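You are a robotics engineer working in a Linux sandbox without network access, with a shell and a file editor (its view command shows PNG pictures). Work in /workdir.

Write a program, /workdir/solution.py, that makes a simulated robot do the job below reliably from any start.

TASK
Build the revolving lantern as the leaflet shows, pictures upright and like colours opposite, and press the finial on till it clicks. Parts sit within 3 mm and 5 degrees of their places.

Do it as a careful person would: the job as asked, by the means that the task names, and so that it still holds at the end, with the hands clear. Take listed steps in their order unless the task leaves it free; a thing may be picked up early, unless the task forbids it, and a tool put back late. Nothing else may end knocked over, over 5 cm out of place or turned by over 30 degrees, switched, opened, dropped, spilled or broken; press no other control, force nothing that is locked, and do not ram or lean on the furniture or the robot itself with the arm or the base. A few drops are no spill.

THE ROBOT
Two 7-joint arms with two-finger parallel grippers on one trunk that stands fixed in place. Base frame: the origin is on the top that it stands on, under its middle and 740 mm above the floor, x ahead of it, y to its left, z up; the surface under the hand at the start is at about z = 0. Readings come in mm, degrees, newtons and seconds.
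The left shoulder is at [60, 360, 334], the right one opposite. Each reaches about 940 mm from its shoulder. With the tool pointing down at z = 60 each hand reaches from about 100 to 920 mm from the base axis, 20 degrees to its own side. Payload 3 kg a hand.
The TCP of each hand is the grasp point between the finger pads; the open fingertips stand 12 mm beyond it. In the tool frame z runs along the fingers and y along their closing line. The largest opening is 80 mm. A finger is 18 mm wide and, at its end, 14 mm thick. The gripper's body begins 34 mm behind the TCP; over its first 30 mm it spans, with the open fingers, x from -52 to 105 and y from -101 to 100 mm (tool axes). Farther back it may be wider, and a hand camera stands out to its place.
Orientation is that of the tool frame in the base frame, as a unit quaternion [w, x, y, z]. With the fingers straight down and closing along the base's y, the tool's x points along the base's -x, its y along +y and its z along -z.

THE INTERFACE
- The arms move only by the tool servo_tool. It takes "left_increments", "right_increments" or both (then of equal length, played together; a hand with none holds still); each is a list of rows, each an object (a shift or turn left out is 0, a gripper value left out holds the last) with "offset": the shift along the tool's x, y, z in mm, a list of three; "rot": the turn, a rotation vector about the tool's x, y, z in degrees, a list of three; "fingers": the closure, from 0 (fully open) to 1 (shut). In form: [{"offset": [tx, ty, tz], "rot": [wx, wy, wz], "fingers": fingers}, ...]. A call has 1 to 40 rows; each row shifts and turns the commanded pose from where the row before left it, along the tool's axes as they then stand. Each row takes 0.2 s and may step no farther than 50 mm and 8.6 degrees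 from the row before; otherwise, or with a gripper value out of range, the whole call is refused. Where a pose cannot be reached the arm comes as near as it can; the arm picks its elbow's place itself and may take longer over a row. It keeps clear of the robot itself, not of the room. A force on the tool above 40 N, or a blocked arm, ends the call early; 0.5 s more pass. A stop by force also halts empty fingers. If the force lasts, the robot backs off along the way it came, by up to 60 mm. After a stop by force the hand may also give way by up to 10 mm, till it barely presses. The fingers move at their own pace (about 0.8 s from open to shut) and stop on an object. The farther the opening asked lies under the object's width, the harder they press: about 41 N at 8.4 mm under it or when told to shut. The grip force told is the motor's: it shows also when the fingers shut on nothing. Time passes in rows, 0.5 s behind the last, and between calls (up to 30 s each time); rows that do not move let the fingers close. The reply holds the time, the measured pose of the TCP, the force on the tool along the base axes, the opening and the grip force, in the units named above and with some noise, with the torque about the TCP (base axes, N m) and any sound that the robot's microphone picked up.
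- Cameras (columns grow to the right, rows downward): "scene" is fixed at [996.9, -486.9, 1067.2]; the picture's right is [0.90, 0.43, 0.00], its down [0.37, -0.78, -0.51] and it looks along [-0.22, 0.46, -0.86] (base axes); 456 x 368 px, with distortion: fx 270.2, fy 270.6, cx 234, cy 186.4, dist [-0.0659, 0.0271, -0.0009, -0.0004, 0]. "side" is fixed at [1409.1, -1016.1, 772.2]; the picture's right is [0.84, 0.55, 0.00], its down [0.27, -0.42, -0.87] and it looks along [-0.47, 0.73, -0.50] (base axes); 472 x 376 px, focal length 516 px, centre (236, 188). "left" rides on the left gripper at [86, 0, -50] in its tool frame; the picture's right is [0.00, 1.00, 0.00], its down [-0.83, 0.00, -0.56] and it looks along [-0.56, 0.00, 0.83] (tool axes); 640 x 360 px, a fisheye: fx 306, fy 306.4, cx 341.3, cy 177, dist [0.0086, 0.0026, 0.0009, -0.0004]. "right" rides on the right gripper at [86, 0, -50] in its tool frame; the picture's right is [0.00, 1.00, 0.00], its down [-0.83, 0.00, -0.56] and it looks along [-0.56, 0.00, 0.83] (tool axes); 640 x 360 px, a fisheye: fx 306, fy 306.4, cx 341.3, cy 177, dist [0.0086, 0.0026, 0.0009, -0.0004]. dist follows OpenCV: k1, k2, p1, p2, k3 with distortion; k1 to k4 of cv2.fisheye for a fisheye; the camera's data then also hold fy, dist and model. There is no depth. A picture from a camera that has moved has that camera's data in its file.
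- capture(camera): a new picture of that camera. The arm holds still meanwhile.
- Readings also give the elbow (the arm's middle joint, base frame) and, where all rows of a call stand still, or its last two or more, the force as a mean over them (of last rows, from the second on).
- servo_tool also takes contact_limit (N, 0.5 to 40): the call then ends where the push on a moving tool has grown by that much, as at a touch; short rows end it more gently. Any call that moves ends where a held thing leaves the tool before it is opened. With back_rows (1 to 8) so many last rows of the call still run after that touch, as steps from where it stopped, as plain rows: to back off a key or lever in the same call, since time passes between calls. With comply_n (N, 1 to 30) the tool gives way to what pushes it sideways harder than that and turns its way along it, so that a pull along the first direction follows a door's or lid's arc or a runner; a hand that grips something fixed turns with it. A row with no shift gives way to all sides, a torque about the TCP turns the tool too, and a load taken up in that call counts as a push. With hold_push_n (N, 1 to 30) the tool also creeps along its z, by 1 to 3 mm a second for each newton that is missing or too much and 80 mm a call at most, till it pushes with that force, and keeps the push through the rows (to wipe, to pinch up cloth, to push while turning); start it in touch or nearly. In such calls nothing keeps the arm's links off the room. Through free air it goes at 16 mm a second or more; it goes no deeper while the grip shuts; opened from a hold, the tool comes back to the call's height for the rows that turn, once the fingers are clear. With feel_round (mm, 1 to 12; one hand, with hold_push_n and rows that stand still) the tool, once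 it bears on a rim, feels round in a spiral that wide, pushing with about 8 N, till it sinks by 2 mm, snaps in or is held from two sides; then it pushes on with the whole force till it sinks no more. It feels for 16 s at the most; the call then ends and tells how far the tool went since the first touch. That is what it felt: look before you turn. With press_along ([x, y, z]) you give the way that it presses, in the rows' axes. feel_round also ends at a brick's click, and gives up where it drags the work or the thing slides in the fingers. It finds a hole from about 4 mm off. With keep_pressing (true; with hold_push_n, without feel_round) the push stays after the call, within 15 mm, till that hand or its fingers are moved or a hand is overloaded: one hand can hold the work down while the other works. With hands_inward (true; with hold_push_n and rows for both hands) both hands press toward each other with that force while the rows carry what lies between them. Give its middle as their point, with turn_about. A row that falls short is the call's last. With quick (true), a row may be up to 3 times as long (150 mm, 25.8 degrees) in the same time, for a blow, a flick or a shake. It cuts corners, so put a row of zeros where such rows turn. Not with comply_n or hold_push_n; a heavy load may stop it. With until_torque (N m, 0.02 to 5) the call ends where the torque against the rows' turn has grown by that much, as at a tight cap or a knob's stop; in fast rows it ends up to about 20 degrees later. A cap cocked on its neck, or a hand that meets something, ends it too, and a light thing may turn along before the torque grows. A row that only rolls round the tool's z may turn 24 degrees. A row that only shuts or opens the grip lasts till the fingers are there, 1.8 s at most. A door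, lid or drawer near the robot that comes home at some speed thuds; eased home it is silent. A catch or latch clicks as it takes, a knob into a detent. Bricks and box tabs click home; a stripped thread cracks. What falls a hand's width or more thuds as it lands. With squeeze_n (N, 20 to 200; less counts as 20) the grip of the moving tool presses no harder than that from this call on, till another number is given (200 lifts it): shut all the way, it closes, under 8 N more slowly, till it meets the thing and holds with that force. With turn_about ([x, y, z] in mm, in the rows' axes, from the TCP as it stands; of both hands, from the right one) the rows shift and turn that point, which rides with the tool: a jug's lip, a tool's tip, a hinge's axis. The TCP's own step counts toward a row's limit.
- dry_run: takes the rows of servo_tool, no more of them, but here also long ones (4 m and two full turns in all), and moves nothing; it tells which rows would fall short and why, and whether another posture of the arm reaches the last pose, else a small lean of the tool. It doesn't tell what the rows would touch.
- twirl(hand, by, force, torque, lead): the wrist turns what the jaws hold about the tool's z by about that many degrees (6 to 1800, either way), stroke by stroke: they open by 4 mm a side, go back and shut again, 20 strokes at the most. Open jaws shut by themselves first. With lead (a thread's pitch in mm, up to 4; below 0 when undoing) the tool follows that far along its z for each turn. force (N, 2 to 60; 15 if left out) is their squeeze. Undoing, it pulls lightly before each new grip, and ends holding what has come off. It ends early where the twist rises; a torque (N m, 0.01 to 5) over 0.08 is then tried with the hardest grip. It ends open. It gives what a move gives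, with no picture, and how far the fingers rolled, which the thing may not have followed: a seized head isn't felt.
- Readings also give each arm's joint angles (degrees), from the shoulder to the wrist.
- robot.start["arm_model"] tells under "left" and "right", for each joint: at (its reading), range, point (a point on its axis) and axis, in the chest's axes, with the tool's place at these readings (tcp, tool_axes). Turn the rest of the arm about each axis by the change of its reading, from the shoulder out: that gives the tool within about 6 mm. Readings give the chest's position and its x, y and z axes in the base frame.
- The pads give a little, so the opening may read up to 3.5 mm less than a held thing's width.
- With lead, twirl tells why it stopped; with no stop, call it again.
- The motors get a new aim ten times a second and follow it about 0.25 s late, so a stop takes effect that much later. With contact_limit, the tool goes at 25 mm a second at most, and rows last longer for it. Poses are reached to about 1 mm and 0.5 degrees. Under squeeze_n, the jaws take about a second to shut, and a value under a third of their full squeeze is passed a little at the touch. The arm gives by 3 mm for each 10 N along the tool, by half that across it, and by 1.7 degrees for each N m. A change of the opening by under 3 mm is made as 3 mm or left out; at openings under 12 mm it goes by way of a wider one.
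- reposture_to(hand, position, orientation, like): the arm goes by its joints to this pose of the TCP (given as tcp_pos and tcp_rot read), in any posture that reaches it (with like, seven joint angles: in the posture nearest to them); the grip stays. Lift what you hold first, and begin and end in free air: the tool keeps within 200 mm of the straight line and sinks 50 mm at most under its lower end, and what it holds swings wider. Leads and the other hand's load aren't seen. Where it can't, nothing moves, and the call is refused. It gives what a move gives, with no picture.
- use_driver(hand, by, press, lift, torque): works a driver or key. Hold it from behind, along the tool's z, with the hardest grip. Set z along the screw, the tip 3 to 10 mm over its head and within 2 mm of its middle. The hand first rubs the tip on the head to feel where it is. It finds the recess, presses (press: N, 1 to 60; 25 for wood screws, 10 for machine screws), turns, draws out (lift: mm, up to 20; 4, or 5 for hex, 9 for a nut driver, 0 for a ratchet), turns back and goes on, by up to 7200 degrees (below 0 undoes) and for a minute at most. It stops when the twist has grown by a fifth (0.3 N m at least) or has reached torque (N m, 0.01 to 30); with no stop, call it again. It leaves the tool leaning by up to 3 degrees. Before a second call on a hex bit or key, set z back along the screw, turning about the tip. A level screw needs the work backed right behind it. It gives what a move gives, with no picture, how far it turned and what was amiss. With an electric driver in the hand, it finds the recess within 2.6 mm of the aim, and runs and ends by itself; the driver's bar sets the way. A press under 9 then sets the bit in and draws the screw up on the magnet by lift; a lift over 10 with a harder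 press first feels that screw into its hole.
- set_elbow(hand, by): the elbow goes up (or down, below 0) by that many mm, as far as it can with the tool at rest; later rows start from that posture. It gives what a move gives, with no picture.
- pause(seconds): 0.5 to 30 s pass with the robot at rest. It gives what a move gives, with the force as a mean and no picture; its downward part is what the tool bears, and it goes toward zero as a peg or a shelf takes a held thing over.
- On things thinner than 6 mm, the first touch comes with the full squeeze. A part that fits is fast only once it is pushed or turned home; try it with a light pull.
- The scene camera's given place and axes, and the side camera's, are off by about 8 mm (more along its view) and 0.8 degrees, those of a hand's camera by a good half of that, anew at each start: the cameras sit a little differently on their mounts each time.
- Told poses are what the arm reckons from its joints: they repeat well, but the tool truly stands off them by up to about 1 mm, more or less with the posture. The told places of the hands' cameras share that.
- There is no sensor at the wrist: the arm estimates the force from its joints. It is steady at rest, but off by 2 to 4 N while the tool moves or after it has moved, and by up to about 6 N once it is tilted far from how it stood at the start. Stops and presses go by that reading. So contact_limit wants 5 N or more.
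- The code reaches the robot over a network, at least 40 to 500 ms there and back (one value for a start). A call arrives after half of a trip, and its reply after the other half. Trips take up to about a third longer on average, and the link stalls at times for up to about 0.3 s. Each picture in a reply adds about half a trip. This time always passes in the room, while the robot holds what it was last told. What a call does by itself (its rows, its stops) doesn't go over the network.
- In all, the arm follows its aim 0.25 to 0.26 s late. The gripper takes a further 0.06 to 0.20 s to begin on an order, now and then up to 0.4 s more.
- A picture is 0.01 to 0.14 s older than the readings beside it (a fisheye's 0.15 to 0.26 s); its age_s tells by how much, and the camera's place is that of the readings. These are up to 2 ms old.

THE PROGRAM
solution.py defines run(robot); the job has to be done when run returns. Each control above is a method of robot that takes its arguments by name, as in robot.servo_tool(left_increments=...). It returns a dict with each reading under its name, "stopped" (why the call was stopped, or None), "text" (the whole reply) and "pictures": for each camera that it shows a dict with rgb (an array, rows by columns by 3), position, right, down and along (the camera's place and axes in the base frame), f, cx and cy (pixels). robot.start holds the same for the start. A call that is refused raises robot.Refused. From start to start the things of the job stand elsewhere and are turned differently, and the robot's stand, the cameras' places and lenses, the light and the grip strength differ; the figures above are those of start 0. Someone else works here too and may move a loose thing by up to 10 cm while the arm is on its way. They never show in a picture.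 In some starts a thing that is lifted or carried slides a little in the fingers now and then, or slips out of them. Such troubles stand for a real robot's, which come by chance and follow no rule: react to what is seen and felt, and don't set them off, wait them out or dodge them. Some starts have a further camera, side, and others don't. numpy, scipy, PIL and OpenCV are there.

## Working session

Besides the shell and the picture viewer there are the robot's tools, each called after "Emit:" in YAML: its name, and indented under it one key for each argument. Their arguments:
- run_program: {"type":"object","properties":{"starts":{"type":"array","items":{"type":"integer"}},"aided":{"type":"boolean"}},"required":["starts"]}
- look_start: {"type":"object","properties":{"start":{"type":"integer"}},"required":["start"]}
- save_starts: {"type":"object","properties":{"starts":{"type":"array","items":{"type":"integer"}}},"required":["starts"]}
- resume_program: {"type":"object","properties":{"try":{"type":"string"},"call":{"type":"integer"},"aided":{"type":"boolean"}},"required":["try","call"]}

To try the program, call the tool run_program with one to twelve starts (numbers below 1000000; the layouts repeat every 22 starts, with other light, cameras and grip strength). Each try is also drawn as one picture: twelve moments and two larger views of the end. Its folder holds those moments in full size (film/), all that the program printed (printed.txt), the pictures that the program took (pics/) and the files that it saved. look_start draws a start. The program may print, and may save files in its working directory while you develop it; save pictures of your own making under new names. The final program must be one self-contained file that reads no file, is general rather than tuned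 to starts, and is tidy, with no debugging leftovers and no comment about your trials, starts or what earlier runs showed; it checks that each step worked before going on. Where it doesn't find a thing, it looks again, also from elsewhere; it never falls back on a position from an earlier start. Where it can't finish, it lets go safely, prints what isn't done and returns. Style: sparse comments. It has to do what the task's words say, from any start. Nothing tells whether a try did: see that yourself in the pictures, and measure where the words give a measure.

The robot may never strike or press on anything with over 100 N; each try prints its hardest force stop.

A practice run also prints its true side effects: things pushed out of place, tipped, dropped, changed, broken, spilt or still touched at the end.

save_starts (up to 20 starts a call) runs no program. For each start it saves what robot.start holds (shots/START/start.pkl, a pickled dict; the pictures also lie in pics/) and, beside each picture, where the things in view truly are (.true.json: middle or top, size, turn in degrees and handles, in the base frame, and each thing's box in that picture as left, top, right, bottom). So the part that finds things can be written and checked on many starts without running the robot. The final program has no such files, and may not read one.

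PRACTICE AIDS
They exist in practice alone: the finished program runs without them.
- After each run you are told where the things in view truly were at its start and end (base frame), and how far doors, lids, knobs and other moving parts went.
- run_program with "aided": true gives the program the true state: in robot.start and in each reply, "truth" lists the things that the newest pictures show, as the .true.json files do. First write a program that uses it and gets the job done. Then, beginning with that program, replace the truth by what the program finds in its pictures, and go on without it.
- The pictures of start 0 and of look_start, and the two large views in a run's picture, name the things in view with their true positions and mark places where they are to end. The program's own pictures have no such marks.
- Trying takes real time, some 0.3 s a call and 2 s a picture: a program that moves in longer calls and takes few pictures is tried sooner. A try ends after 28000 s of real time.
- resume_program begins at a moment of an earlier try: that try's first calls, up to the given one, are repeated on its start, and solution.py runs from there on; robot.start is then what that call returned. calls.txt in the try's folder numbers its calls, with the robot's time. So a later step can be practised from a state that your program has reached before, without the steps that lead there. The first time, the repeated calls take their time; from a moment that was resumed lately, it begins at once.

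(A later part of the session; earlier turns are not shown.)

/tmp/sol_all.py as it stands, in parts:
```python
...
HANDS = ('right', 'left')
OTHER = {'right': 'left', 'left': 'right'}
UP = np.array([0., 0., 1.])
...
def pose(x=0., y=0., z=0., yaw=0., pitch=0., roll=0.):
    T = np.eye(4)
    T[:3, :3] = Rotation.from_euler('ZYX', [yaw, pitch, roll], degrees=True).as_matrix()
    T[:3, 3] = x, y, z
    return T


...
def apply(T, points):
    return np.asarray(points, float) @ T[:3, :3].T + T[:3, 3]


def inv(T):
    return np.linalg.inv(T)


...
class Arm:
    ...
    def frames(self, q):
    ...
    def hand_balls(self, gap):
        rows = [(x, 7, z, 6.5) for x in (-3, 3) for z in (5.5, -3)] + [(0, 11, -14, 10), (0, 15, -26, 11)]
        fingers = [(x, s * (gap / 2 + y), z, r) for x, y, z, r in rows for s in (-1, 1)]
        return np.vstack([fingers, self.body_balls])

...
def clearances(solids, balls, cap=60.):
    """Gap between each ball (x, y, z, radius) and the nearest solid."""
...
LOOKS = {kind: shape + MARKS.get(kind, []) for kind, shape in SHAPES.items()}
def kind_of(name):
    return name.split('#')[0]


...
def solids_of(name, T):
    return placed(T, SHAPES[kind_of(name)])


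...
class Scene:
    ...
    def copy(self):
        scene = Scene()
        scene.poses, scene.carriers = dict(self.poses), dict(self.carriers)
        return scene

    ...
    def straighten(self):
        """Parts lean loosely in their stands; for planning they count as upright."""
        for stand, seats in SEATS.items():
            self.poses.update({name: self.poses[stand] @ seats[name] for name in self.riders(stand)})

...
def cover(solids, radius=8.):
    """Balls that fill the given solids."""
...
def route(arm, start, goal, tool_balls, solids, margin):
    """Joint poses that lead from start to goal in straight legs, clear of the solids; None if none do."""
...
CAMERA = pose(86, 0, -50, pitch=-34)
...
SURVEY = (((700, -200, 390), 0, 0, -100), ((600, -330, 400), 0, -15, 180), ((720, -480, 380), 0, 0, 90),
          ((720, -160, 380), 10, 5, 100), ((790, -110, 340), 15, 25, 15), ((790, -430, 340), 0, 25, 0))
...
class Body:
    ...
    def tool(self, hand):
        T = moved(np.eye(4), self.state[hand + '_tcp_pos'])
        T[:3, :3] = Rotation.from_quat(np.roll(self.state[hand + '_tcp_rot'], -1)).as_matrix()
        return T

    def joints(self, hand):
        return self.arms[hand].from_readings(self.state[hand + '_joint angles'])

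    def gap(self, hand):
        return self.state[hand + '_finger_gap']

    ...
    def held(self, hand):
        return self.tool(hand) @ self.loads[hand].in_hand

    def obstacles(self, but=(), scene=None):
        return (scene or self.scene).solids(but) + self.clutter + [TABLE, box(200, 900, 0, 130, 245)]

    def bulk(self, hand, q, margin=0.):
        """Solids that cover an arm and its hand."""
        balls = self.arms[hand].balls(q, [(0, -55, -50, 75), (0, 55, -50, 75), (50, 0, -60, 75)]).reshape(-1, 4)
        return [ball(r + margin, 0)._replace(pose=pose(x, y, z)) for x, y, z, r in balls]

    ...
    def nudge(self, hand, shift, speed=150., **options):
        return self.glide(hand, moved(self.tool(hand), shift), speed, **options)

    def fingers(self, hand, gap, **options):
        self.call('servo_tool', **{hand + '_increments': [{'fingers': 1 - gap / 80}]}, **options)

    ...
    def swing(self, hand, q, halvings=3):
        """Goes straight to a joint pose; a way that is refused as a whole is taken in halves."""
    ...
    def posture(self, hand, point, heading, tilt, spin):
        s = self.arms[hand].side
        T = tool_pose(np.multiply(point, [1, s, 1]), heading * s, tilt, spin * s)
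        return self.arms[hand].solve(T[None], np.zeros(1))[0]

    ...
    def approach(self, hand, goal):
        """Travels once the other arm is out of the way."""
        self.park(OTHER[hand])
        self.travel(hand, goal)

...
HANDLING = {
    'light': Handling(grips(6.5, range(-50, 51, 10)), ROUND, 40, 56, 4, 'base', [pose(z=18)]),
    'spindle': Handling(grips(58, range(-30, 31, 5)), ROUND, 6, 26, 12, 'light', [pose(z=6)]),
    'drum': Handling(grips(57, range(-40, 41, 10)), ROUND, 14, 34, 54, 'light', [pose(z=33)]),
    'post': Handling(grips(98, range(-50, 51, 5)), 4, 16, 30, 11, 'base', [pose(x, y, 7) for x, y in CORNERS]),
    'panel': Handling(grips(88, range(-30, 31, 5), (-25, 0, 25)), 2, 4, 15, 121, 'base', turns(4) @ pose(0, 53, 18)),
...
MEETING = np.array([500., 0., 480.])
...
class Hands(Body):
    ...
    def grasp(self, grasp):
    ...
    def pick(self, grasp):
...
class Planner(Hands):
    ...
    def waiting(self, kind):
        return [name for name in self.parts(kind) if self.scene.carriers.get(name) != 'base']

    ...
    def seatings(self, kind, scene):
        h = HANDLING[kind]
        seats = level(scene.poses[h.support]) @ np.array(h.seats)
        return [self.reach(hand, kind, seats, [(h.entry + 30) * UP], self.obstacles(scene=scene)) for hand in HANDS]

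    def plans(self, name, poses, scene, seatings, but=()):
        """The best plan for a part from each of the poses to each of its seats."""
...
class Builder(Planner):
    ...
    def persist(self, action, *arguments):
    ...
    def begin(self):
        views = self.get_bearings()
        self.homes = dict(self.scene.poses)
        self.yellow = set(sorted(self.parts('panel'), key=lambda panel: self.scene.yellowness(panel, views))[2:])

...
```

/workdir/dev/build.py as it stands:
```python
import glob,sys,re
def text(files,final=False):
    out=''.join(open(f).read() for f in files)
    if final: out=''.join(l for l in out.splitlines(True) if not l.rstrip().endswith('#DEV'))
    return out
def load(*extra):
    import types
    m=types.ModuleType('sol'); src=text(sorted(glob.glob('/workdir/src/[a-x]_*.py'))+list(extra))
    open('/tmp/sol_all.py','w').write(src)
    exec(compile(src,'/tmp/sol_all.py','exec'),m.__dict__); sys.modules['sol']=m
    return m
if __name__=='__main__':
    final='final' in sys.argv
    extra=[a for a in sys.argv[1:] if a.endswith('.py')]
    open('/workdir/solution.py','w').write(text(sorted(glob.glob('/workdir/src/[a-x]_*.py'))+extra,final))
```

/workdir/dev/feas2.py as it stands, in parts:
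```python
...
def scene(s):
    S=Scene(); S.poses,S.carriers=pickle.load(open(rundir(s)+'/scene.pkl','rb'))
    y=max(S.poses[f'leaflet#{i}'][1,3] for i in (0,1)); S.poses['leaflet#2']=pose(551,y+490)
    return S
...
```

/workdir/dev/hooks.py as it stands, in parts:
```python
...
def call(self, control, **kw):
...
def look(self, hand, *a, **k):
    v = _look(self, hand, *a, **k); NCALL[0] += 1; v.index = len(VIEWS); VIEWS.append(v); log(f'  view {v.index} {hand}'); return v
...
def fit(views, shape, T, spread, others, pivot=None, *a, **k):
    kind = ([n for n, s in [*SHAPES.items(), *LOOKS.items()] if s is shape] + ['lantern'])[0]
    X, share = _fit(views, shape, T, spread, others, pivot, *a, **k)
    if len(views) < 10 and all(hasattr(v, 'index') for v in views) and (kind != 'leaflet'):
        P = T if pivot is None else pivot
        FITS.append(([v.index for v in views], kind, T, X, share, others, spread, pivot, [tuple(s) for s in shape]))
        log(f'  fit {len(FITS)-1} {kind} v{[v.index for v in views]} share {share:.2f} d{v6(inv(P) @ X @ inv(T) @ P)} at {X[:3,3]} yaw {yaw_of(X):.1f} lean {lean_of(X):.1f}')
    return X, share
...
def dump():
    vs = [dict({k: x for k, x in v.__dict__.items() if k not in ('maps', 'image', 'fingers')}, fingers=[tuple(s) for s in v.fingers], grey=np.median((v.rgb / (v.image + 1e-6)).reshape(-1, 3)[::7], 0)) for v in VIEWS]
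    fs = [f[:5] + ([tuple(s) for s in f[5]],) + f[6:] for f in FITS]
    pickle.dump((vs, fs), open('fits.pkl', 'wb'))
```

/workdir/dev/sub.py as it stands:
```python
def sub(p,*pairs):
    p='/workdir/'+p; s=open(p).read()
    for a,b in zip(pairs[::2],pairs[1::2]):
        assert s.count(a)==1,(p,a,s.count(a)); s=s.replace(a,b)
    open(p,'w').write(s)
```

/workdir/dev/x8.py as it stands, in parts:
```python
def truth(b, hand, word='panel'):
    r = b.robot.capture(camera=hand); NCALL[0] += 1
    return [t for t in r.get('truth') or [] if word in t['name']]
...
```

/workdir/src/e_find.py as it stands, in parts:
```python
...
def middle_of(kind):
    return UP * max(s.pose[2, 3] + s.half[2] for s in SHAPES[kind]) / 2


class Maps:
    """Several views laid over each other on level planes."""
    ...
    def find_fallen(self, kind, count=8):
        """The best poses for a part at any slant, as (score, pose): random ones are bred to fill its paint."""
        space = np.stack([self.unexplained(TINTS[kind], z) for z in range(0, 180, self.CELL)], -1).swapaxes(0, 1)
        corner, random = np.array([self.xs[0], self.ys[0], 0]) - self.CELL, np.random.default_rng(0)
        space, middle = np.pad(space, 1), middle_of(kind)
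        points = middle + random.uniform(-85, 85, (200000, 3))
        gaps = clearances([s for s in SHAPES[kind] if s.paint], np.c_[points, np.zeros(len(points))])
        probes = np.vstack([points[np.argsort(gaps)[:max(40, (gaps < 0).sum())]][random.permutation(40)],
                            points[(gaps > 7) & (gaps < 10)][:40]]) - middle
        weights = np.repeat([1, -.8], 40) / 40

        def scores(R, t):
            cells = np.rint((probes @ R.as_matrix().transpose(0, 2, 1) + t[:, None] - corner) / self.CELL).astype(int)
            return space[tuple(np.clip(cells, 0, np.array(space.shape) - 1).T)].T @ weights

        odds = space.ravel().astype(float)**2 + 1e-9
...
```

View /workdir/view/v.png

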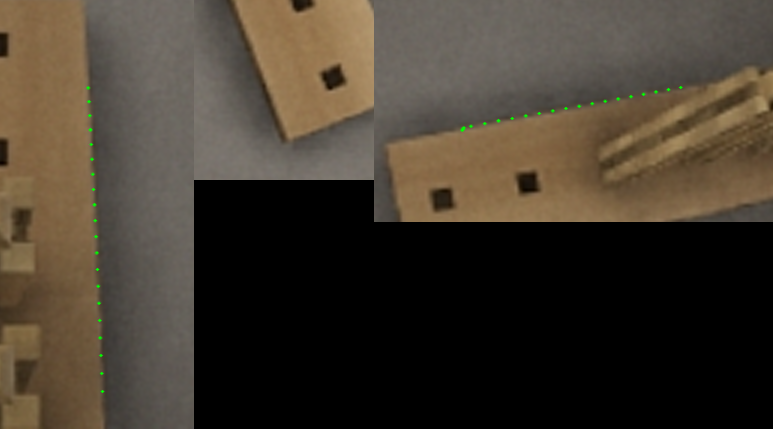

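```bash
cd /workdir/dev; python - <<'E'
from sub import sub
sub('src/e_find.py',
'''        space, middle = np.pad(space, 1), middle_of(kind)
''','''        space, middle = np.pad(space, 1), middle_of(kind)
        cells = np.argwhere(space > .02)
        space[tuple(cells.T)] *= clearances(self.solids, np.c_[corner + self.CELL * cells, np.ones(len(cells))], 2) > 0
''')
E
cat > x9.py <<'E'
DROPS=[]
WORD={'light':'light','spindle':'spindle','drum':'drum','post':'grooved','panel':'lantern panel','frame':'top frame','roof':'roof','finial':'finial'}
def drop(b,hand,goal,rnd):
    arm,load=b.arms[hand],b.loads[hand]
    balls=np.vstack([arm.hand_balls(b.gap(hand)),cover(solids_of(load.name,load.in_hand))])
    solids=b.obstacles()+b.bulk(OTHER[hand],b.joints(OTHER[hand]))
    legs=route(arm,b.joints(hand),goal,balls,solids,25) or route(arm,b.joints(hand),goal,balls,solids,8)
    L=np.array([np.abs(p-q).max() for p,q in zip(legs,legs[1:])]); at=rnd.uniform()*L.sum()
    for p,q,l in zip(legs,legs[1:],L):
        q=p+(q-p)*min(1,at/l)
        for x in np.linspace(p,q,int(np.abs(q-p).max())+2)[1:]: b.swing(hand,x)
        at-=l
        if at<=0: break
    b.scene.poses[load.name],b.loads[hand]=b.held(hand),None
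    b.fingers(hand,HANDLING[kind_of(load.name)].opening); b.call('pause',seconds=2)
def collect(b,name,hand):
    last=b.scene.poses[name][:3,3]; truth={}; cap=b.robot.capture
    def capture(**k):
        r=cap(**k)
        for t in r.get('truth') or []: truth[t['name'],tuple(np.round(np.array(t['centre'])/5))]=t
        return r
    class R:
        def __getattr__(s,k): return capture if k=='capture' else getattr(real,k)
    real=b.robot; b.robot=R()
    def remoteness(lookout):
        eye = apply(inv(b.arms[lookout[0]].frames(lookout[1])[0, 7] @ CAMERA), last)
        return np.linalg.norm(eye)**3 / eye[2]**2
    P=b.scene.poses.pop(name)
    b.nudge(hand, np.clip(260 - b.tool(hand)[2, 3], 0, 50) * UP, 40, gap=80)
    views=[b.look(hand)]
    for hand,q in sorted([(h, b.posture(h, *v)) for h in HANDS for v in SURVEY], key=remoteness)[:6]:
        b.approach(hand,q); views.append(b.look(hand))
    b.robot=real; kind=kind_of(name)
    known=[apply(T,middle_of(kind)) for n,T in b.scene.poses.items() if kind_of(n)==kind]
    ts=[t for t in truth.values() if WORD[kind] in t['name'] and all(np.linalg.norm(k-t['centre'])>12 for k in known) and not any(np.linalg.norm(np.array(t['centre'])-d['truth'][0]['centre'])<6 for d in DROPS if d['truth'])]
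    DROPS.append(dict(name=name,last=last,views=[v.index for v in views],truth=ts,poses=dict(b.scene.poses),carriers=dict(b.scene.carriers),clutter=[tuple(c) for c in b.clutter],all=list(truth.values())))
    pickle.dump(DROPS,open('drops.pkl','wb'))
    print(name,'from',last.round(),'->',[(t['centre'],t.get('tilt'),t.get('foot_top_z')) for t in ts])
    others=b.scene.solids()
    maps=Maps(views,others+b.clutter,(max(last[0]-200,480),min(last[0]+200,960)),(last[1]-200,last[1]+200))
    for s,T in maps.find_fallen(kind,30):
        if ts and np.linalg.norm(apply(T,middle_of(kind))-ts[0]['centre'])<15:
            b.scene.poses[name+'x']=fit(views,LOOKS[kind],T,[4,4,4,5,5,5],others,T@pose(*middle_of(kind)))[0]; break
def run(robot):
    b=Builder(robot); rnd=np.random.default_rng(int(abs(robot.start['left_tcp_pos'][0])*10+abs(robot.start['right_tcp_pos'][1])*10))
    try:
        b.begin()
        mode=MODE
        for kind in mode[0]:
            while b.waiting(kind): b.persist(b.add,kind)
        for kind in mode[1]:
            try:
                ghosts={n:b.scene.poses.pop(n) for n in list(b.scene.poses) if n.endswith('x')}
                b.scene.straighten(); h=HANDLING[kind]; names=b.waiting(kind)
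                b.scene.poses.update({n:T for n,T in ghosts.items()})
                name=names[rnd.integers(len(names))]; sc=b.scene.copy()
                if h.support not in sc.poses or sc.carriers.get(h.support,'base')!='base' or (h.support!='base' and h.support not in sc.carriers):
                    sc.poses[h.support]=sc.poses['base']@pose(z={'light':18,'frame':128,'roof':132}[h.support])
                plan=max(b.plans(name,[sc.poses[name]],sc,b.seatings(kind,sc))[0],key=lambda p:p.score*rnd.uniform(.5,1))
                if not plan.score: print(name,'no plan'); continue
                b.pick(plan.grasp); hand=plan.grasp.hand
                drop(b,hand,b.posture(hand,MEETING,-90,0,0) if kind=='spindle' else plan.start,rnd); collect(b,name,hand)
            except Failed as e:
                print(kind,e)
                for hand in HANDS: b.loads[hand]=None; b.fingers(hand,80); b.nudge(hand,30*UP)
    except Exception: print(traceback.format_exc()[-600:])
    finally: dump()
E
cat > x9a.py <<'E'
MODE=(('light','spindle','drum','post'),('panel','panel','panel','panel','roof','frame'))
E
cat > x9b.py <<'E'
MODE=((),('spindle','light','post','drum','post','post','finial'))
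E
cd ..; python dev/build.py dev/hooks.py dev/x9.py dev/x9a.py
```

```text
(no output)
```

Emit:
run_program:
  starts: [1,9,11,15]
  aided: true

```text
start 1: the program ran to its end; ended at 883 s after 636 calls; force stops 0; side effects: none; picture: runs/056_start1/film.png
truly, at the start (base frame, mm): lantern base middle [765.0, -9.0, 11.0], turned 83.0 degrees; lantern light middle [638.0, 82.0, 9.0], turned 44.0 degrees; spindle middle [732.0, 145.0, 47.0], turned 89.0 degrees; paper drum middle [841.0, 147.0, 36.0], turned -82.0 degrees; grooved post middle [733.0, 185.0, 73.0], turned 89.0 degrees; grooved post middle [734.0, 225.0, 73.0], turned 89.0 degrees; grooved post middle [735.0, 265.0, 73.0], turned 89.0 degrees; grooved post middle [736.0, 305.0, 73.0], turned 89.0 degrees; yellow lantern panel middle [852.0, 419.0, 63.0], turned 105.0 degrees; pink lantern panel middle [820.0, 410.0, 63.0], turned 105.0 degrees; yellow lantern panel middle [783.0, 400.0, 63.0], turned 105.0 degrees; pink lantern panel middle [746.0, 391.0, 63.0], turned 105.0 degrees; top frame middle [812.0, -425.0, 14.0], turned -26.0 degrees; lantern roof middle [737.0, -217.0, 31.0], turned 97.0 degrees; finial middle [629.0, -47.0, 9.0], turned -27.0 degrees; beater middle [405.0, -194.0, 63.0], turned -90.0 degrees
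truly, at the end (base frame, mm): lantern base middle [765.0, -9.0, 11.0], turned 83.0 degrees; lantern light middle [766.0, -10.0, 27.0], turned 29.0 degrees; paper drum middle [764.0, -12.0, 87.0], turned -119.0 degrees; grooved post middle [811.0, -68.0, 73.0], turned -7.0 degrees; grooved post middle [719.0, 50.0, 73.0], turned 83.0 degrees; grooved post middle [706.0, -55.0, 73.0], turned -7.0 degrees; grooved post middle [824.0, 37.0, 73.0], turned 173.0 degrees; yellow lantern panel middle [845.0, 335.0, 18.0], turned -152.0 degrees; pink lantern panel middle [836.0, 131.0, 18.0], turned -11.0 degrees; yellow lantern panel middle [782.0, 95.0, 29.0], turned 141.0 degrees; pink lantern panel middle [799.0, 108.0, 20.0], turned 28.0 degrees; top frame middle [827.0, -409.0, 15.0], turned -19.0 degrees; lantern roof middle [808.0, -165.0, 31.0], turned 69.0 degrees; finial middle [629.0, -47.0, 9.0], turned -27.0 degrees; lantern leaflet middle [539.0, -380.0, 133.0], turned 89.0 degrees; post stand middle [753.0, 225.0, 9.0], turned 89.0 degrees
panel#3 from [774. 138. 147.] -> [([793.0, 97.0, 20.0], 90, [18.0, 22.0])]
panel#2 from [790.  90. 164.] -> [([765.0, 69.0, 65.0], 40, [22.0, 108.0])]
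panel#1 from [780.  61. 164.] -> [([836.0, 131.0, 18.0], 84, [0.0, 36.0]), ([782.0, 95.0, 29.0], 79, [10.0, 48.0]), ([799.0, 108.0, 20.0], 92, [5.0, 35.0])]
panel#0 from [844. 238. 121.] -> [([845.0, 335.0, 18.0], 75, [-1.0, 37.0]), ([782.0, 95.0, 29.0], 79, [10.0, 48.0]), ([799.0, 108.0, 20.0], 92, [5.0, 35.0])]
roof from [ 767. -139.  157.] -> [([808.0, -165.0, 31.0], 0, [0.0, 62.0])]
frame from [ 821. -397.   77.] -> [([827.0, -409.0, 15.0], 6, [0.0, 30.0])]

start 9: the program ran to its end; ended at 948 s after 531 calls; force stops 0; side effects: none; picture: runs/056_start9/film.png
truly, at the start (base frame, mm): lantern base middle [701.0, -13.0, 11.0], turned 84.0 degrees; lantern light middle [891.0, 448.0, 9.0], turned -101.0 degrees; spindle middle [736.0, 113.0, 47.0], turned 99.0 degrees; paper drum middle [866.0, 14.0, 36.0], turned 85.0 degrees; grooved post middle [729.0, 152.0, 73.0], turned 99.0 degrees; grooved post middle [722.0, 192.0, 73.0], turned 99.0 degrees; grooved post middle [716.0, 231.0, 73.0], turned 99.0 degrees; grooved post middle [709.0, 271.0, 73.0], turned 99.0 degrees; yellow lantern panel middle [818.0, 427.0, 63.0], turned 94.0 degrees; pink lantern panel middle [784.0, 424.0, 63.0], turned 94.0 degrees; yellow lantern panel middle [746.0, 422.0, 63.0], turned 94.0 degrees; pink lantern panel middle [708.0, 419.0, 63.0], turned 94.0 degrees; top frame middle [795.0, -424.0, 15.0], turned -60.0 degrees; lantern roof middle [747.0, -178.0, 31.0], turned 94.0 degrees; finial middle [903.0, -175.0, 9.0], turned 35.0 degrees; gift box leaflet middle [551.0, 820.0, 133.0], turned 90.0 degrees
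truly, at the end (base frame, mm): lantern base middle [702.0, -13.0, 11.0], turned 84.0 degrees; lantern light middle [703.0, -21.0, 37.0], turned -111.0 degrees; spindle middle [703.0, -49.0, 63.0], turned 11.0 degrees; paper drum middle [700.0, -69.0, 76.0], turned -11.0 degrees; grooved post middle [766.0, 39.0, 74.0], turned 84.0 degrees; grooved post middle [749.0, -77.0, 74.0], turned -6.0 degrees; grooved post middle [644.0, -60.0, 73.0], turned 84.0 degrees; grooved post middle [655.0, 45.0, 73.0], turned 84.0 degrees; yellow lantern panel middle [764.0, 112.0, 20.0], turned -3.0 degrees; pink lantern panel middle [827.0, 217.0, 13.0], turned 89.0 degrees; yellow lantern panel middle [745.0, 422.0, 63.0], turned 94.0 degrees; pink lantern panel middle [707.0, 419.0, 62.0], turned 94.0 degrees; top frame middle [745.0, -28.0, 80.0], turned -8.0 degrees; lantern roof middle [805.0, -180.0, 31.0], turned 93.0 degrees; finial middle [903.0, -175.0, 9.0], turned 35.0 degrees; lantern leaflet middle [551.0, -380.0, 133.0], turned 90.0 degrees
panel#0 from [760.  51. 177.] -> [([764.0, 112.0, 20.0], 90, [18.0, 22.0])]
panel#1 from [763. 217. 143.] -> [([827.0, 217.0, 13.0], 100, [0.0, 25.0])]
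panel#3 no plan
panel#3 no plan
roof the roof is not where it was
frame from [719. -44. 172.] -> [([745.0, -28.0, 80.0], 54, [15.0, 145.0])]

start 11: the program ran to its end; ended at 776 s after 503 calls; force stops 0; side effects: none; picture: runs/056_start11/film.png
truly, at the start (base frame, mm): lantern base middle [700.0, -3.0, 11.0], turned 83.0 degrees; lantern light middle [890.0, 178.0, 9.0], turned -149.0 degrees; spindle middle [780.0, 156.0, 47.0], turned 99.0 degrees; paper drum middle [882.0, 291.0, 36.0], turned 148.0 degrees; grooved post middle [774.0, 196.0, 73.0], turned 99.0 degrees; grooved post middle [768.0, 235.0, 73.0], turned 99.0 degrees; grooved post middle [762.0, 275.0, 73.0], turned 99.0 degrees; grooved post middle [756.0, 314.0, 73.0], turned 99.0 degrees; yellow lantern panel middle [831.0, 402.0, 63.0], turned 90.0 degrees; pink lantern panel middle [797.0, 402.0, 63.0], turned 90.0 degrees; yellow lantern panel middle [759.0, 403.0, 63.0], turned 90.0 degrees; pink lantern panel middle [721.0, 403.0, 63.0], turned 90.0 degrees; top frame middle [795.0, -473.0, 13.0], turned 22.0 degrees; lantern roof middle [748.0, -184.0, 31.0], turned 91.0 degrees; finial middle [572.0, 96.0, 9.0], turned -172.0 degrees; lantern leaflet middle [551.0, -315.0, 133.0], turned 88.0 degrees
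truly, at the end (base frame, mm): lantern base middle [701.0, -4.0, 11.0], turned 83.0 degrees; lantern light middle [699.0, 4.0, 31.0], turned -126.0 degrees; spindle middle [700.0, -7.0, 67.0], turned 46.0 degrees; paper drum middle [702.0, -18.0, 88.0], turned -126.0 degrees; grooved post middle [746.0, -68.0, 73.0], turned -7.0 degrees; grooved post middle [641.0, -50.0, 73.0], turned 84.0 degrees; grooved post middle [650.0, 62.0, 74.0], turned -7.0 degrees; grooved post middle [760.0, 42.0, 73.0], turned -8.0 degrees; yellow lantern panel middle [831.0, 402.0, 63.0], turned 90.0 degrees; pink lantern panel middle [797.0, 402.0, 63.0], turned 90.0 degrees; yellow lantern panel middle [789.0, 164.0, 33.0], turned 79.0 degrees; pink lantern panel middle [721.0, 403.0, 63.0], turned 90.0 degrees; top frame middle [764.0, -87.0, 20.0], turned 8.0 degrees; lantern roof middle [686.0, 131.0, 39.0], turned 141.0 degrees; finial middle [572.0, 96.0, 9.0], turned -172.0 degrees; xylophone leaflet middle [559.0, 380.0, 133.0], turned -90.0 degrees
panel#3 no plan
panel#3 no plan
panel#2 from [713. 127. 173.] -> [([766.0, 121.0, 17.0], 90, [0.0, 33.0])]
panel#3 no plan
roof from [702.  -6. 170.] -> [([701.0, -5.0, 162.0], 0, [131.0, 193.0])]
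frame from [732. -52. 172.] -> [([764.0, -87.0, 20.0], 8, [0.0, 39.0])]

start 15: the program ran to its end; ended at 915 s after 603 calls; force stops 0; side effects: none; picture: runs/056_start15/film.png
truly, at the start (base frame, mm): lantern base middle [617.0, -154.0, 11.0], turned 112.0 degrees; lantern light middle [819.0, 7.0, 9.0], turned -92.0 degrees; spindle middle [727.0, -8.0, 47.0], turned 91.0 degrees; paper drum middle [875.0, 158.0, 36.0], turned 42.0 degrees; grooved post middle [727.0, 32.0, 73.0], turned 91.0 degrees; grooved post middle [726.0, 72.0, 73.0], turned 91.0 degrees; grooved post middle [725.0, 112.0, 73.0], turned 91.0 degrees; grooved post middle [725.0, 152.0, 73.0], turned 91.0 degrees; yellow lantern panel middle [843.0, 327.0, 63.0], turned 100.0 degrees; pink lantern panel middle [810.0, 321.0, 63.0], turned 100.0 degrees; yellow lantern panel middle [772.0, 314.0, 63.0], turned 100.0 degrees; pink lantern panel middle [735.0, 307.0, 63.0], turned 100.0 degrees; top frame middle [820.0, -532.0, 14.0], turned -151.0 degrees; lantern roof middle [816.0, -187.0, 31.0], turned -116.0 degrees; finial middle [820.0, -58.0, 9.0], turned 89.0 degrees; gift box leaflet middle [551.0, 720.0, 133.0], turned 90.0 degrees
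truly, at the end (base frame, mm): lantern base middle [618.0, -152.0, 11.0], turned 113.0 degrees; lantern light middle [619.0, -152.0, 27.0], turned -75.0 degrees; spindle middle [619.0, -152.0, 65.0], turned 82.0 degrees; paper drum middle [619.0, -152.0, 87.0], turned -57.0 degrees; grooved post middle [688.0, -180.0, 73.0], turned 112.0 degrees; grooved post middle [647.0, -83.0, 73.0], turned 113.0 degrees; grooved post middle [590.0, -222.0, 73.0], turned 112.0 degrees; grooved post middle [549.0, -124.0, 73.0], turned 23.0 degrees; yellow lantern panel middle [864.0, 120.0, 2.0], turned 91.0 degrees; pink lantern panel middle [657.0, 3.0, 6.0], turned 60.0 degrees; yellow lantern panel middle [643.0, 3.0, 2.0], turned -20.0 degrees; pink lantern panel middle [510.0, -181.0, 13.0], turned 35.0 degrees; top frame middle [726.0, -257.0, 36.0], turned -70.0 degrees; lantern roof middle [786.0, -191.0, 31.0], turned -101.0 degrees; finial middle [820.0, -58.0, 9.0], turned 89.0 degrees; lantern leaflet middle [577.0, -486.0, 133.0], turned 94.0 degrees
panel#2 from [649. -41. 174.] -> [([658.0, -53.0, 53.0], 16, [0.0, 106.0])]
panel#1 from [623. -79. 172.] -> [([657.0, 3.0, 6.0], 90, [4.0, 8.0]), ([643.0, 3.0, 2.0], 90, [0.0, 4.0])]
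panel#3 from [ 619. -200.  209.] -> [([510.0, -182.0, 13.0], 92, [0.0, 25.0])]
panel#0 from [793. 117. 122.] -> [([864.0, 120.0, 2.0], 90, [0.0, 4.0])]
roof from [ 797. -169.  135.] -> [([784.0, -193.0, 31.0], 0, [0.0, 62.0])]
frame from [ 722. -253.  175.] -> [([726.0, -257.0, 36.0], 19, [0.0, 72.0])]
```

```bash
cd /workdir; python dev/build.py dev/hooks.py dev/x9.py dev/x9b.py
```

```text
(no output)
```

Emit:
run_program:
  starts: [2,4,6,12,17,20]
  aided: true

```text
start 2: the program ran to its end; ended at 295 s after 192 calls; force stops 0; side effects: none; picture: runs/057_start2/film.png
truly, at the start (base frame, mm): lantern base middle [687.0, -79.0, 11.0], turned 96.0 degrees; lantern light middle [847.0, -47.0, 9.0], turned -130.0 degrees; spindle middle [728.0, 48.0, 47.0], turned 98.0 degrees; paper drum middle [868.0, 45.0, 36.0], turned -163.0 degrees; grooved post middle [723.0, 87.0, 73.0], turned 98.0 degrees; grooved post middle [717.0, 127.0, 73.0], turned 98.0 degrees; grooved post middle [712.0, 167.0, 73.0], turned 98.0 degrees; grooved post middle [707.0, 206.0, 73.0], turned 98.0 degrees; yellow lantern panel middle [859.0, 366.0, 63.0], turned 120.0 degrees; pink lantern panel middle [830.0, 349.0, 63.0], turned 120.0 degrees; yellow lantern panel middle [797.0, 330.0, 63.0], turned 120.0 degrees; pink lantern panel middle [765.0, 311.0, 63.0], turned 120.0 degrees; top frame middle [815.0, -462.0, 14.0], turned 92.0 degrees; lantern roof middle [794.0, -278.0, 31.0], turned 14.0 degrees; finial middle [812.0, -167.0, 9.0], turned 159.0 degrees; beater middle [405.0, -294.0, 63.0], turned -90.0 degrees
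truly, at the end (base frame, mm): lantern base middle [687.0, -79.0, 11.0], turned 96.0 degrees; lantern light middle [836.0, -52.0, 9.0], turned 57.0 degrees; spindle middle [525.0, 134.0, 41.0], turned -99.0 degrees; paper drum middle [871.0, 46.0, 36.0], turned -164.0 degrees; grooved post middle [723.0, 87.0, 73.0], turned 98.0 degrees; grooved post middle [717.0, 127.0, 73.0], turned 98.0 degrees; grooved post middle [712.0, 167.0, 73.0], turned 98.0 degrees; grooved post middle [707.0, 206.0, 73.0], turned 98.0 degrees; yellow lantern panel middle [859.0, 366.0, 63.0], turned 120.0 degrees; pink lantern panel middle [830.0, 349.0, 63.0], turned 120.0 degrees; yellow lantern panel middle [797.0, 330.0, 63.0], turned 120.0 degrees; pink lantern panel middle [765.0, 311.0, 63.0], turned 120.0 degrees; top frame middle [815.0, -462.0, 14.0], turned 92.0 degrees; lantern roof middle [794.0, -278.0, 31.0], turned 14.0 degrees; finial middle [812.0, -167.0, 9.0], turned 159.0 degrees; xylophone leaflet middle [559.0, 280.0, 133.0], turned -90.0 degrees
spindle from [523. -17. 393.] -> [([525.0, 134.0, 41.0], 157, [1.0, 81.0])]
light from [763. -53.  53.] -> [([836.0, -52.0, 9.0], 180, [0.0, 18.0])]
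post#2 no plan
drum from [873.  48.  71.] -> [([871.0, 46.0, 36.0], 0, [0.0, 72.0])]
~~~~~~~~~~~~~~^^^^^^^^^^^^^
  File "solution.py", line 1074, in obstacles
    return (scene or self.scene).solids(but) + self.clutter + [TABLE, box(200, 900, 0, 130, 245)]
           ~~~~~~~~~~~~~~~~~~~~~~~~~~~~^^^^^
  File "solution.py", line 863, in solids
    return [s for name, T in self.poses.items() if name not in but for s in solids_of(name, T)]
                                                                            ~~~~~~~~~^^^^^^^^^
  File "solution.py", line 326, in solids_of
    return placed(T, SHAPES[kind_of(name)])
                     ~~~~~~^^^^^^^^^^^^^^^
KeyError: 'drumx'

start 4: the program ran to its end; ended at 183 s after 107 calls; force stops 0; side effects: none; picture: runs/057_start4/film.png
truly, at the start (base frame, mm): lantern base middle [573.0, -8.0, 11.0], turned -100.0 degrees; lantern light middle [824.0, -20.0, 9.0], turned -155.0 degrees; spindle middle [731.0, 84.0, 47.0], turned 83.0 degrees; paper drum middle [854.0, 73.0, 36.0], turned 127.0 degrees; grooved post middle [736.0, 124.0, 73.0], turned 83.0 degrees; grooved post middle [741.0, 164.0, 73.0], turned 83.0 degrees; grooved post middle [745.0, 203.0, 73.0], turned 83.0 degrees; grooved post middle [750.0, 243.0, 73.0], turned 83.0 degrees; yellow lantern panel middle [823.0, 345.0, 63.0], turned 97.0 degrees; pink lantern panel middle [790.0, 341.0, 63.0], turned 97.0 degrees; yellow lantern panel middle [752.0, 336.0, 63.0], turned 97.0 degrees; pink lantern panel middle [714.0, 331.0, 63.0], turned 97.0 degrees; top frame middle [828.0, -411.0, 17.0], turned -92.0 degrees; lantern roof middle [788.0, -222.0, 31.0], turned 60.0 degrees; finial middle [716.0, -29.0, 9.0],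 turned -152.0 degrees; gift box leaflet middle [551.0, 770.0, 133.0], turned 90.0 degrees
truly, at the end (base frame, mm): lantern base middle [573.0, -8.0, 11.0], turned -100.0 degrees; lantern light middle [824.0, -20.0, 9.0], turned -155.0 degrees; spindle middle [694.0, 185.0, 6.0], turned -25.0 degrees; paper drum middle [854.0, 73.0, 36.0], turned 127.0 degrees; grooved post middle [736.0, 124.0, 73.0], turned 83.0 degrees; grooved post middle [741.0, 163.0, 73.0], turned 83.0 degrees; grooved post middle [746.0, 203.0, 73.0], turned 83.0 degrees; grooved post middle [750.0, 243.0, 73.0], turned 83.0 degrees; yellow lantern panel middle [823.0, 345.0, 63.0], turned 97.0 degrees; pink lantern panel middle [790.0, 341.0, 63.0], turned 97.0 degrees; yellow lantern panel middle [752.0, 336.0, 63.0], turned 97.0 degrees; pink lantern panel middle [714.0, 331.0, 63.0], turned 97.0 degrees; top frame middle [828.0, -411.0, 17.0], turned -92.0 degrees; lantern roof middle [788.0, -222.0, 31.0], turned 60.0 degrees; finial middle [716.0, -29.0, 9.0], turned -152.0 degrees; xylophone leaflet middle [559.0, 330.0, 133.0], turned -90.0 degrees
spindle from [687.  87. 159.] -> [([694.0, 185.0, 6.0], 95, [-6.0, 18.0])]
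~~~~~~~~~~~^^^^^^^^^^^^^
  File "solution.py", line 1074, in obstacles
    return (scene or self.scene).solids(but) + self.clutter + [TABLE, box(200, 900, 0, 130, 245)]
           ~~~~~~~~~~~~~~~~~~~~~~~~~~~~^^^^^
  File "solution.py", line 863, in solids
    return [s for name, T in self.poses.items() if name not in but for s in solids_of(name, T)]
                                                                            ~~~~~~~~~^^^^^^^^^
  File "solution.py", line 326, in solids_of
    return placed(T, SHAPES[kind_of(name)])
                     ~~~~~~^^^^^^^^^^^^^^^
KeyError: 'spindlex'

start 6: the program ran to its end; ended at 172 s after 103 calls; force stops 0; side effects: none; picture: runs/057_start6/film.png
truly, at the start (base frame, mm): lantern base middle [654.0, 48.0, 11.0], turned 61.0 degrees; lantern light middle [859.0, -20.0, 9.0], turned -86.0 degrees; spindle middle [731.0, 197.0, 47.0], turned 90.0 degrees; paper drum middle [835.0, 261.0, 36.0], turned -163.0 degrees; grooved post middle [731.0, 237.0, 73.0], turned 90.0 degrees; grooved post middle [730.0, 277.0, 73.0], turned 90.0 degrees; grooved post middle [730.0, 317.0, 73.0], turned 90.0 degrees; grooved post middle [730.0, 357.0, 73.0], turned 90.0 degrees; yellow lantern panel middle [849.0, 464.0, 63.0], turned 99.0 degrees; pink lantern panel middle [816.0, 459.0, 63.0], turned 99.0 degrees; yellow lantern panel middle [778.0, 452.0, 63.0], turned 99.0 degrees; pink lantern panel middle [741.0, 446.0, 63.0], turned 99.0 degrees; top frame middle [771.0, -359.0, 14.0], turned 98.0 degrees; lantern roof middle [778.0, -159.0, 31.0], turned 89.0 degrees; finial middle [862.0, 88.0, 9.0], turned -146.0 degrees; lantern leaflet middle [551.0, -330.0, 133.0], turned 90.0 degrees
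truly, at the end (base frame, mm): lantern base middle [654.0, 48.0, 11.0], turned 61.0 degrees; lantern light middle [859.0, -20.0, 9.0], turned -86.0 degrees; spindle middle [556.0, 206.0, 7.0], turned 59.0 degrees; paper drum middle [835.0, 261.0, 36.0], turned -163.0 degrees; grooved post middle [731.0, 237.0, 73.0], turned 90.0 degrees; grooved post middle [730.0, 277.0, 73.0], turned 90.0 degrees; grooved post middle [730.0, 317.0, 73.0], turned 90.0 degrees; grooved post middle [730.0, 357.0, 73.0], turned 90.0 degrees; yellow lantern panel middle [849.0, 464.0, 63.0], turned 99.0 degrees; pink lantern panel middle [816.0, 459.0, 63.0], turned 99.0 degrees; yellow lantern panel middle [778.0, 452.0, 63.0], turned 99.0 degrees; pink lantern panel middle [741.0, 446.0, 63.0], turned 99.0 degrees; top frame middle [771.0, -359.0, 14.0], turned 98.0 degrees; lantern roof middle [778.0, -159.0, 31.0], turned 89.0 degrees; finial middle [862.0, 88.0, 9.0], turned -146.0 degrees; xylophone leaflet middle [559.0, 430.0, 133.0], turned -90.0 degrees
spindle from [653.  66. 247.] -> [([556.0, 206.0, 7.0], 91, [-2.0, 16.0])]
~~~~~~~~~~~^^^^^^^^^^^^^
  File "solution.py", line 1074, in obstacles
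    return (scene or self.scene).solids(but) + self.clutter + [TABLE, box(200, 900, 0, 130, 245)]
           ~~~~~~~~~~~~~~~~~~~~~~~~~~~~^^^^^
  File "solution.py", line 863, in solids
    return [s for name, T in self.poses.items() if name not in but for s in solids_of(name, T)]
                                                                            ~~~~~~~~~^^^^^^^^^
  File "solution.py", line 326, in solids_of
    return placed(T, SHAPES[kind_of(name)])
                     ~~~~~~^^^^^^^^^^^^^^^
KeyError: 'spindlex'

start 12: the program ran to its end; ended at 174 s after 103 calls; force stops 0; side effects: none; picture: runs/057_start12/film.png
truly, at the start (base frame, mm): lantern base middle [629.0, -18.0, 11.0], turned -173.0 degrees; lantern light middle [839.0, 212.0, 9.0], turned -17.0 degrees; spindle middle [748.0, 125.0, 47.0], turned 95.0 degrees; paper drum middle [802.0, 28.0, 36.0], turned -88.0 degrees; grooved post middle [744.0, 164.0, 73.0], turned 95.0 degrees; grooved post middle [741.0, 204.0, 73.0], turned 95.0 degrees; grooved post middle [737.0, 244.0, 73.0], turned 95.0 degrees; grooved post middle [733.0, 284.0, 73.0], turned 95.0 degrees; yellow lantern panel middle [825.0, 415.0, 63.0], turned 77.0 degrees; pink lantern panel middle [793.0, 423.0, 63.0], turned 77.0 degrees; yellow lantern panel middle [756.0, 432.0, 63.0], turned 77.0 degrees; pink lantern panel middle [719.0, 441.0, 63.0], turned 77.0 degrees; top frame middle [807.0, -346.0, 18.0], turned -172.0 degrees; lantern roof middle [770.0, -184.0, 31.0], turned 89.0 degrees; finial middle [876.0, 89.0, 9.0], turned 126.0 degrees; beater middle [405.0, -194.0, 63.0], turned -90.0 degrees
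truly, at the end (base frame, mm): lantern base middle [629.0, -18.0, 11.0], turned -173.0 degrees; lantern light middle [839.0, 212.0, 9.0], turned -17.0 degrees; spindle middle [762.0, 121.0, 59.0], turned 95.0 degrees; paper drum middle [802.0, 28.0, 36.0], turned -88.0 degrees; grooved post middle [744.0, 164.0, 73.0], turned 95.0 degrees; grooved post middle [741.0, 204.0, 73.0], turned 95.0 degrees; grooved post middle [737.0, 244.0, 73.0], turned 95.0 degrees; grooved post middle [733.0, 284.0, 73.0], turned 95.0 degrees; yellow lantern panel middle [825.0, 415.0, 63.0], turned 77.0 degrees; pink lantern panel middle [793.0, 423.0, 63.0], turned 77.0 degrees; yellow lantern panel middle [756.0, 432.0, 63.0], turned 77.0 degrees; pink lantern panel middle [719.0, 441.0, 63.0], turned 77.0 degrees; top frame middle [807.0, -346.0, 18.0], turned -172.0 degrees; lantern roof middle [770.0, -184.0, 31.0], turned 89.0 degrees; finial middle [876.0, 89.0, 9.0], turned 126.0 degrees; xylophone leaflet middle [559.0, 380.0, 133.0], turned -90.0 degrees
spindle from [762. 119.  92.] -> [([762.0, 121.0, 59.0], 0, [18.0, 99.0])]
~~~~~~~~~~~^^^^^^^^^^^^^
  File "solution.py", line 1074, in obstacles
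    return (scene or self.scene).solids(but) + self.clutter + [TABLE, box(200, 900, 0, 130, 245)]
           ~~~~~~~~~~~~~~~~~~~~~~~~~~~~^^^^^
  File "solution.py", line 863, in solids
    return [s for name, T in self.poses.items() if name not in but for s in solids_of(name, T)]
                                                                            ~~~~~~~~~^^^^^^^^^
  File "solution.py", line 326, in solids_of
    return placed(T, SHAPES[kind_of(name)])
                     ~~~~~~^^^^^^^^^^^^^^^
KeyError: 'spindlex'

start 17: the program ran to its end; ended at 158 s after 98 calls; force stops 0; side effects: none; picture: runs/057_start17/film.png
truly, at the start (base frame, mm): lantern base middle [684.0, 18.0, 11.0], turned 80.0 degrees; lantern light middle [885.0, 166.0, 9.0], turned 114.0 degrees; spindle middle [757.0, 155.0, 47.0], turned 79.0 degrees; paper drum middle [895.0, 267.0, 36.0], turned 76.0 degrees; grooved post middle [765.0, 194.0, 73.0], turned 79.0 degrees; grooved post middle [772.0, 233.0, 73.0], turned 79.0 degrees; grooved post middle [779.0, 272.0, 73.0], turned 79.0 degrees; grooved post middle [787.0, 312.0, 73.0], turned 79.0 degrees; yellow lantern panel middle [825.0, 405.0, 63.0], turned 86.0 degrees; pink lantern panel middle [791.0, 407.0, 63.0], turned 86.0 degrees; yellow lantern panel middle [753.0, 409.0, 63.0], turned 86.0 degrees; pink lantern panel middle [715.0, 412.0, 63.0], turned 86.0 degrees; top frame middle [790.0, -425.0, 15.0], turned -165.0 degrees; lantern roof middle [778.0, -154.0, 31.0], turned -88.0 degrees; finial middle [827.0, -32.0, 9.0], turned 174.0 degrees; beater middle [405.0, -194.0, 63.0], turned -90.0 degrees
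truly, at the end (base frame, mm): lantern base middle [684.0, 18.0, 11.0], turned 80.0 degrees; lantern light middle [885.0, 166.0, 9.0], turned 114.0 degrees; spindle middle [646.0, 165.0, 7.0], turned 138.0 degrees; paper drum middle [895.0, 267.0, 36.0], turned 76.0 degrees; grooved post middle [765.0, 194.0, 73.0], turned 79.0 degrees; grooved post middle [772.0, 233.0, 73.0], turned 79.0 degrees; grooved post middle [779.0, 272.0, 73.0], turned 79.0 degrees; grooved post middle [786.0, 312.0, 73.0], turned 79.0 degrees; yellow lantern panel middle [825.0, 405.0, 63.0], turned 86.0 degrees; pink lantern panel middle [791.0, 407.0, 63.0], turned 86.0 degrees; yellow lantern panel middle [753.0, 409.0, 63.0], turned 86.0 degrees; pink lantern panel middle [715.0, 412.0, 63.0], turned 86.0 degrees; top frame middle [790.0, -425.0, 15.0], turned -165.0 degrees; lantern roof middle [778.0, -154.0, 31.0], turned -88.0 degrees; finial middle [827.0, -32.0, 9.0], turned 174.0 degrees; lantern leaflet middle [551.0, -380.0, 133.0], turned 90.0 degrees
spindle from [639.  27. 284.] -> [([646.0, 165.0, 7.0], 92, [-5.0, 18.0])]
~~~~~~~~~~~^^^^^^^^^^^^^
  File "solution.py", line 1074, in obstacles
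    return (scene or self.scene).solids(but) + self.clutter + [TABLE, box(200, 900, 0, 130, 245)]
           ~~~~~~~~~~~~~~~~~~~~~~~~~~~~^^^^^
  File "solution.py", line 863, in solids
    return [s for name, T in self.poses.items() if name not in but for s in solids_of(name, T)]
                                                                            ~~~~~~~~~^^^^^^^^^
  File "solution.py", line 326, in solids_of
    return placed(T, SHAPES[kind_of(name)])
                     ~~~~~~^^^^^^^^^^^^^^^
KeyError: 'spindlex'

start 20: the program ran to its end; ended at 169 s after 106 calls; force stops 0; side effects: none; picture: runs/057_start20/film.png
truly, at the start (base frame, mm): lantern base middle [737.0, 15.0, 11.0], turned 89.0 degrees; lantern light middle [878.0, -51.0, 9.0], turned -69.0 degrees; spindle middle [708.0, 139.0, 47.0], turned 66.0 degrees; paper drum middle [887.0, 97.0, 36.0], turned 122.0 degrees; grooved post middle [725.0, 176.0, 73.0], turned 66.0 degrees; grooved post middle [741.0, 213.0, 73.0], turned 66.0 degrees; grooved post middle [757.0, 249.0, 73.0], turned 66.0 degrees; grooved post middle [773.0, 286.0, 73.0], turned 66.0 degrees; yellow lantern panel middle [817.0, 433.0, 63.0], turned 101.0 degrees; pink lantern panel middle [784.0, 427.0, 63.0], turned 101.0 degrees; yellow lantern panel middle [747.0, 420.0, 63.0], turned 101.0 degrees; pink lantern panel middle [709.0, 413.0, 63.0], turned 101.0 degrees; top frame middle [841.0, -395.0, 14.0], turned 1.0 degrees; lantern roof middle [753.0, -187.0, 31.0], turned -85.0 degrees; finial middle [888.0, 223.0, 9.0], turned -118.0 degrees; lantern leaflet middle [547.0, -370.0, 133.0], turned 87.0 degrees
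truly, at the end (base frame, mm): lantern base middle [737.0, 15.0, 11.0], turned 89.0 degrees; lantern light middle [878.0, -51.0, 9.0], turned -69.0 degrees; spindle middle [629.0, 148.0, 7.0], turned 43.0 degrees; paper drum middle [887.0, 97.0, 36.0], turned 122.0 degrees; grooved post middle [725.0, 176.0, 73.0], turned 66.0 degrees; grooved post middle [741.0, 213.0, 73.0], turned 66.0 degrees; grooved post middle [757.0, 249.0, 73.0], turned 66.0 degrees; grooved post middle [773.0, 286.0, 73.0], turned 66.0 degrees; yellow lantern panel middle [817.0, 433.0, 63.0], turned 101.0 degrees; pink lantern panel middle [784.0, 427.0, 63.0], turned 101.0 degrees; yellow lantern panel middle [747.0, 420.0, 63.0], turned 101.0 degrees; pink lantern panel middle [709.0, 413.0, 63.0], turned 101.0 degrees; top frame middle [841.0, -395.0, 14.0], turned 1.0 degrees; lantern roof middle [753.0, -187.0, 31.0], turned -85.0 degrees; finial middle [888.0, 223.0, 9.0], turned -118.0 degrees; xylophone leaflet middle [559.0, 380.0, 133.0], turned -90.0 degrees
spindle from [679.  96. 203.] -> [([629.0, 148.0, 7.0], 91, [-3.0, 17.0])]
~~~~~~~~~~~^^^^^^^^^^^^^
  File "solution.py", line 1074, in obstacles
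    return (scene or self.scene).solids(but) + self.clutter + [TABLE, box(200, 900, 0, 130, 245)]
           ~~~~~~~~~~~~~~~~~~~~~~~~~~~~^^^^^
  File "solution.py", line 863, in solids
    return [s for name, T in self.poses.items() if name not in but for s in solids_of(name, T)]
                                                                            ~~~~~~~~~^^^^^^^^^
  File "solution.py", line 326, in solids_of
    return placed(T, SHAPES[kind_of(name)])
                     ~~~~~~^^^^^^^^^^^^^^^
KeyError: 'spindlex'
```

```bash
cd /workdir; sed -i "s/name+'x'/name+'#x'/; s/b.scene.straighten(); h=HANDLING\[kind\]; names=b.waiting(kind)/b.scene.straighten(); h=HANDLING[kind]; names=b.waiting(kind)/" dev/x9.py; echo "MODE=((),('light','post','post','drum','post','post','finial'))" > dev/x9b.py; python dev/build.py dev/hooks.py dev/x9.py dev/x9b.py
```

```text
(no output)
```

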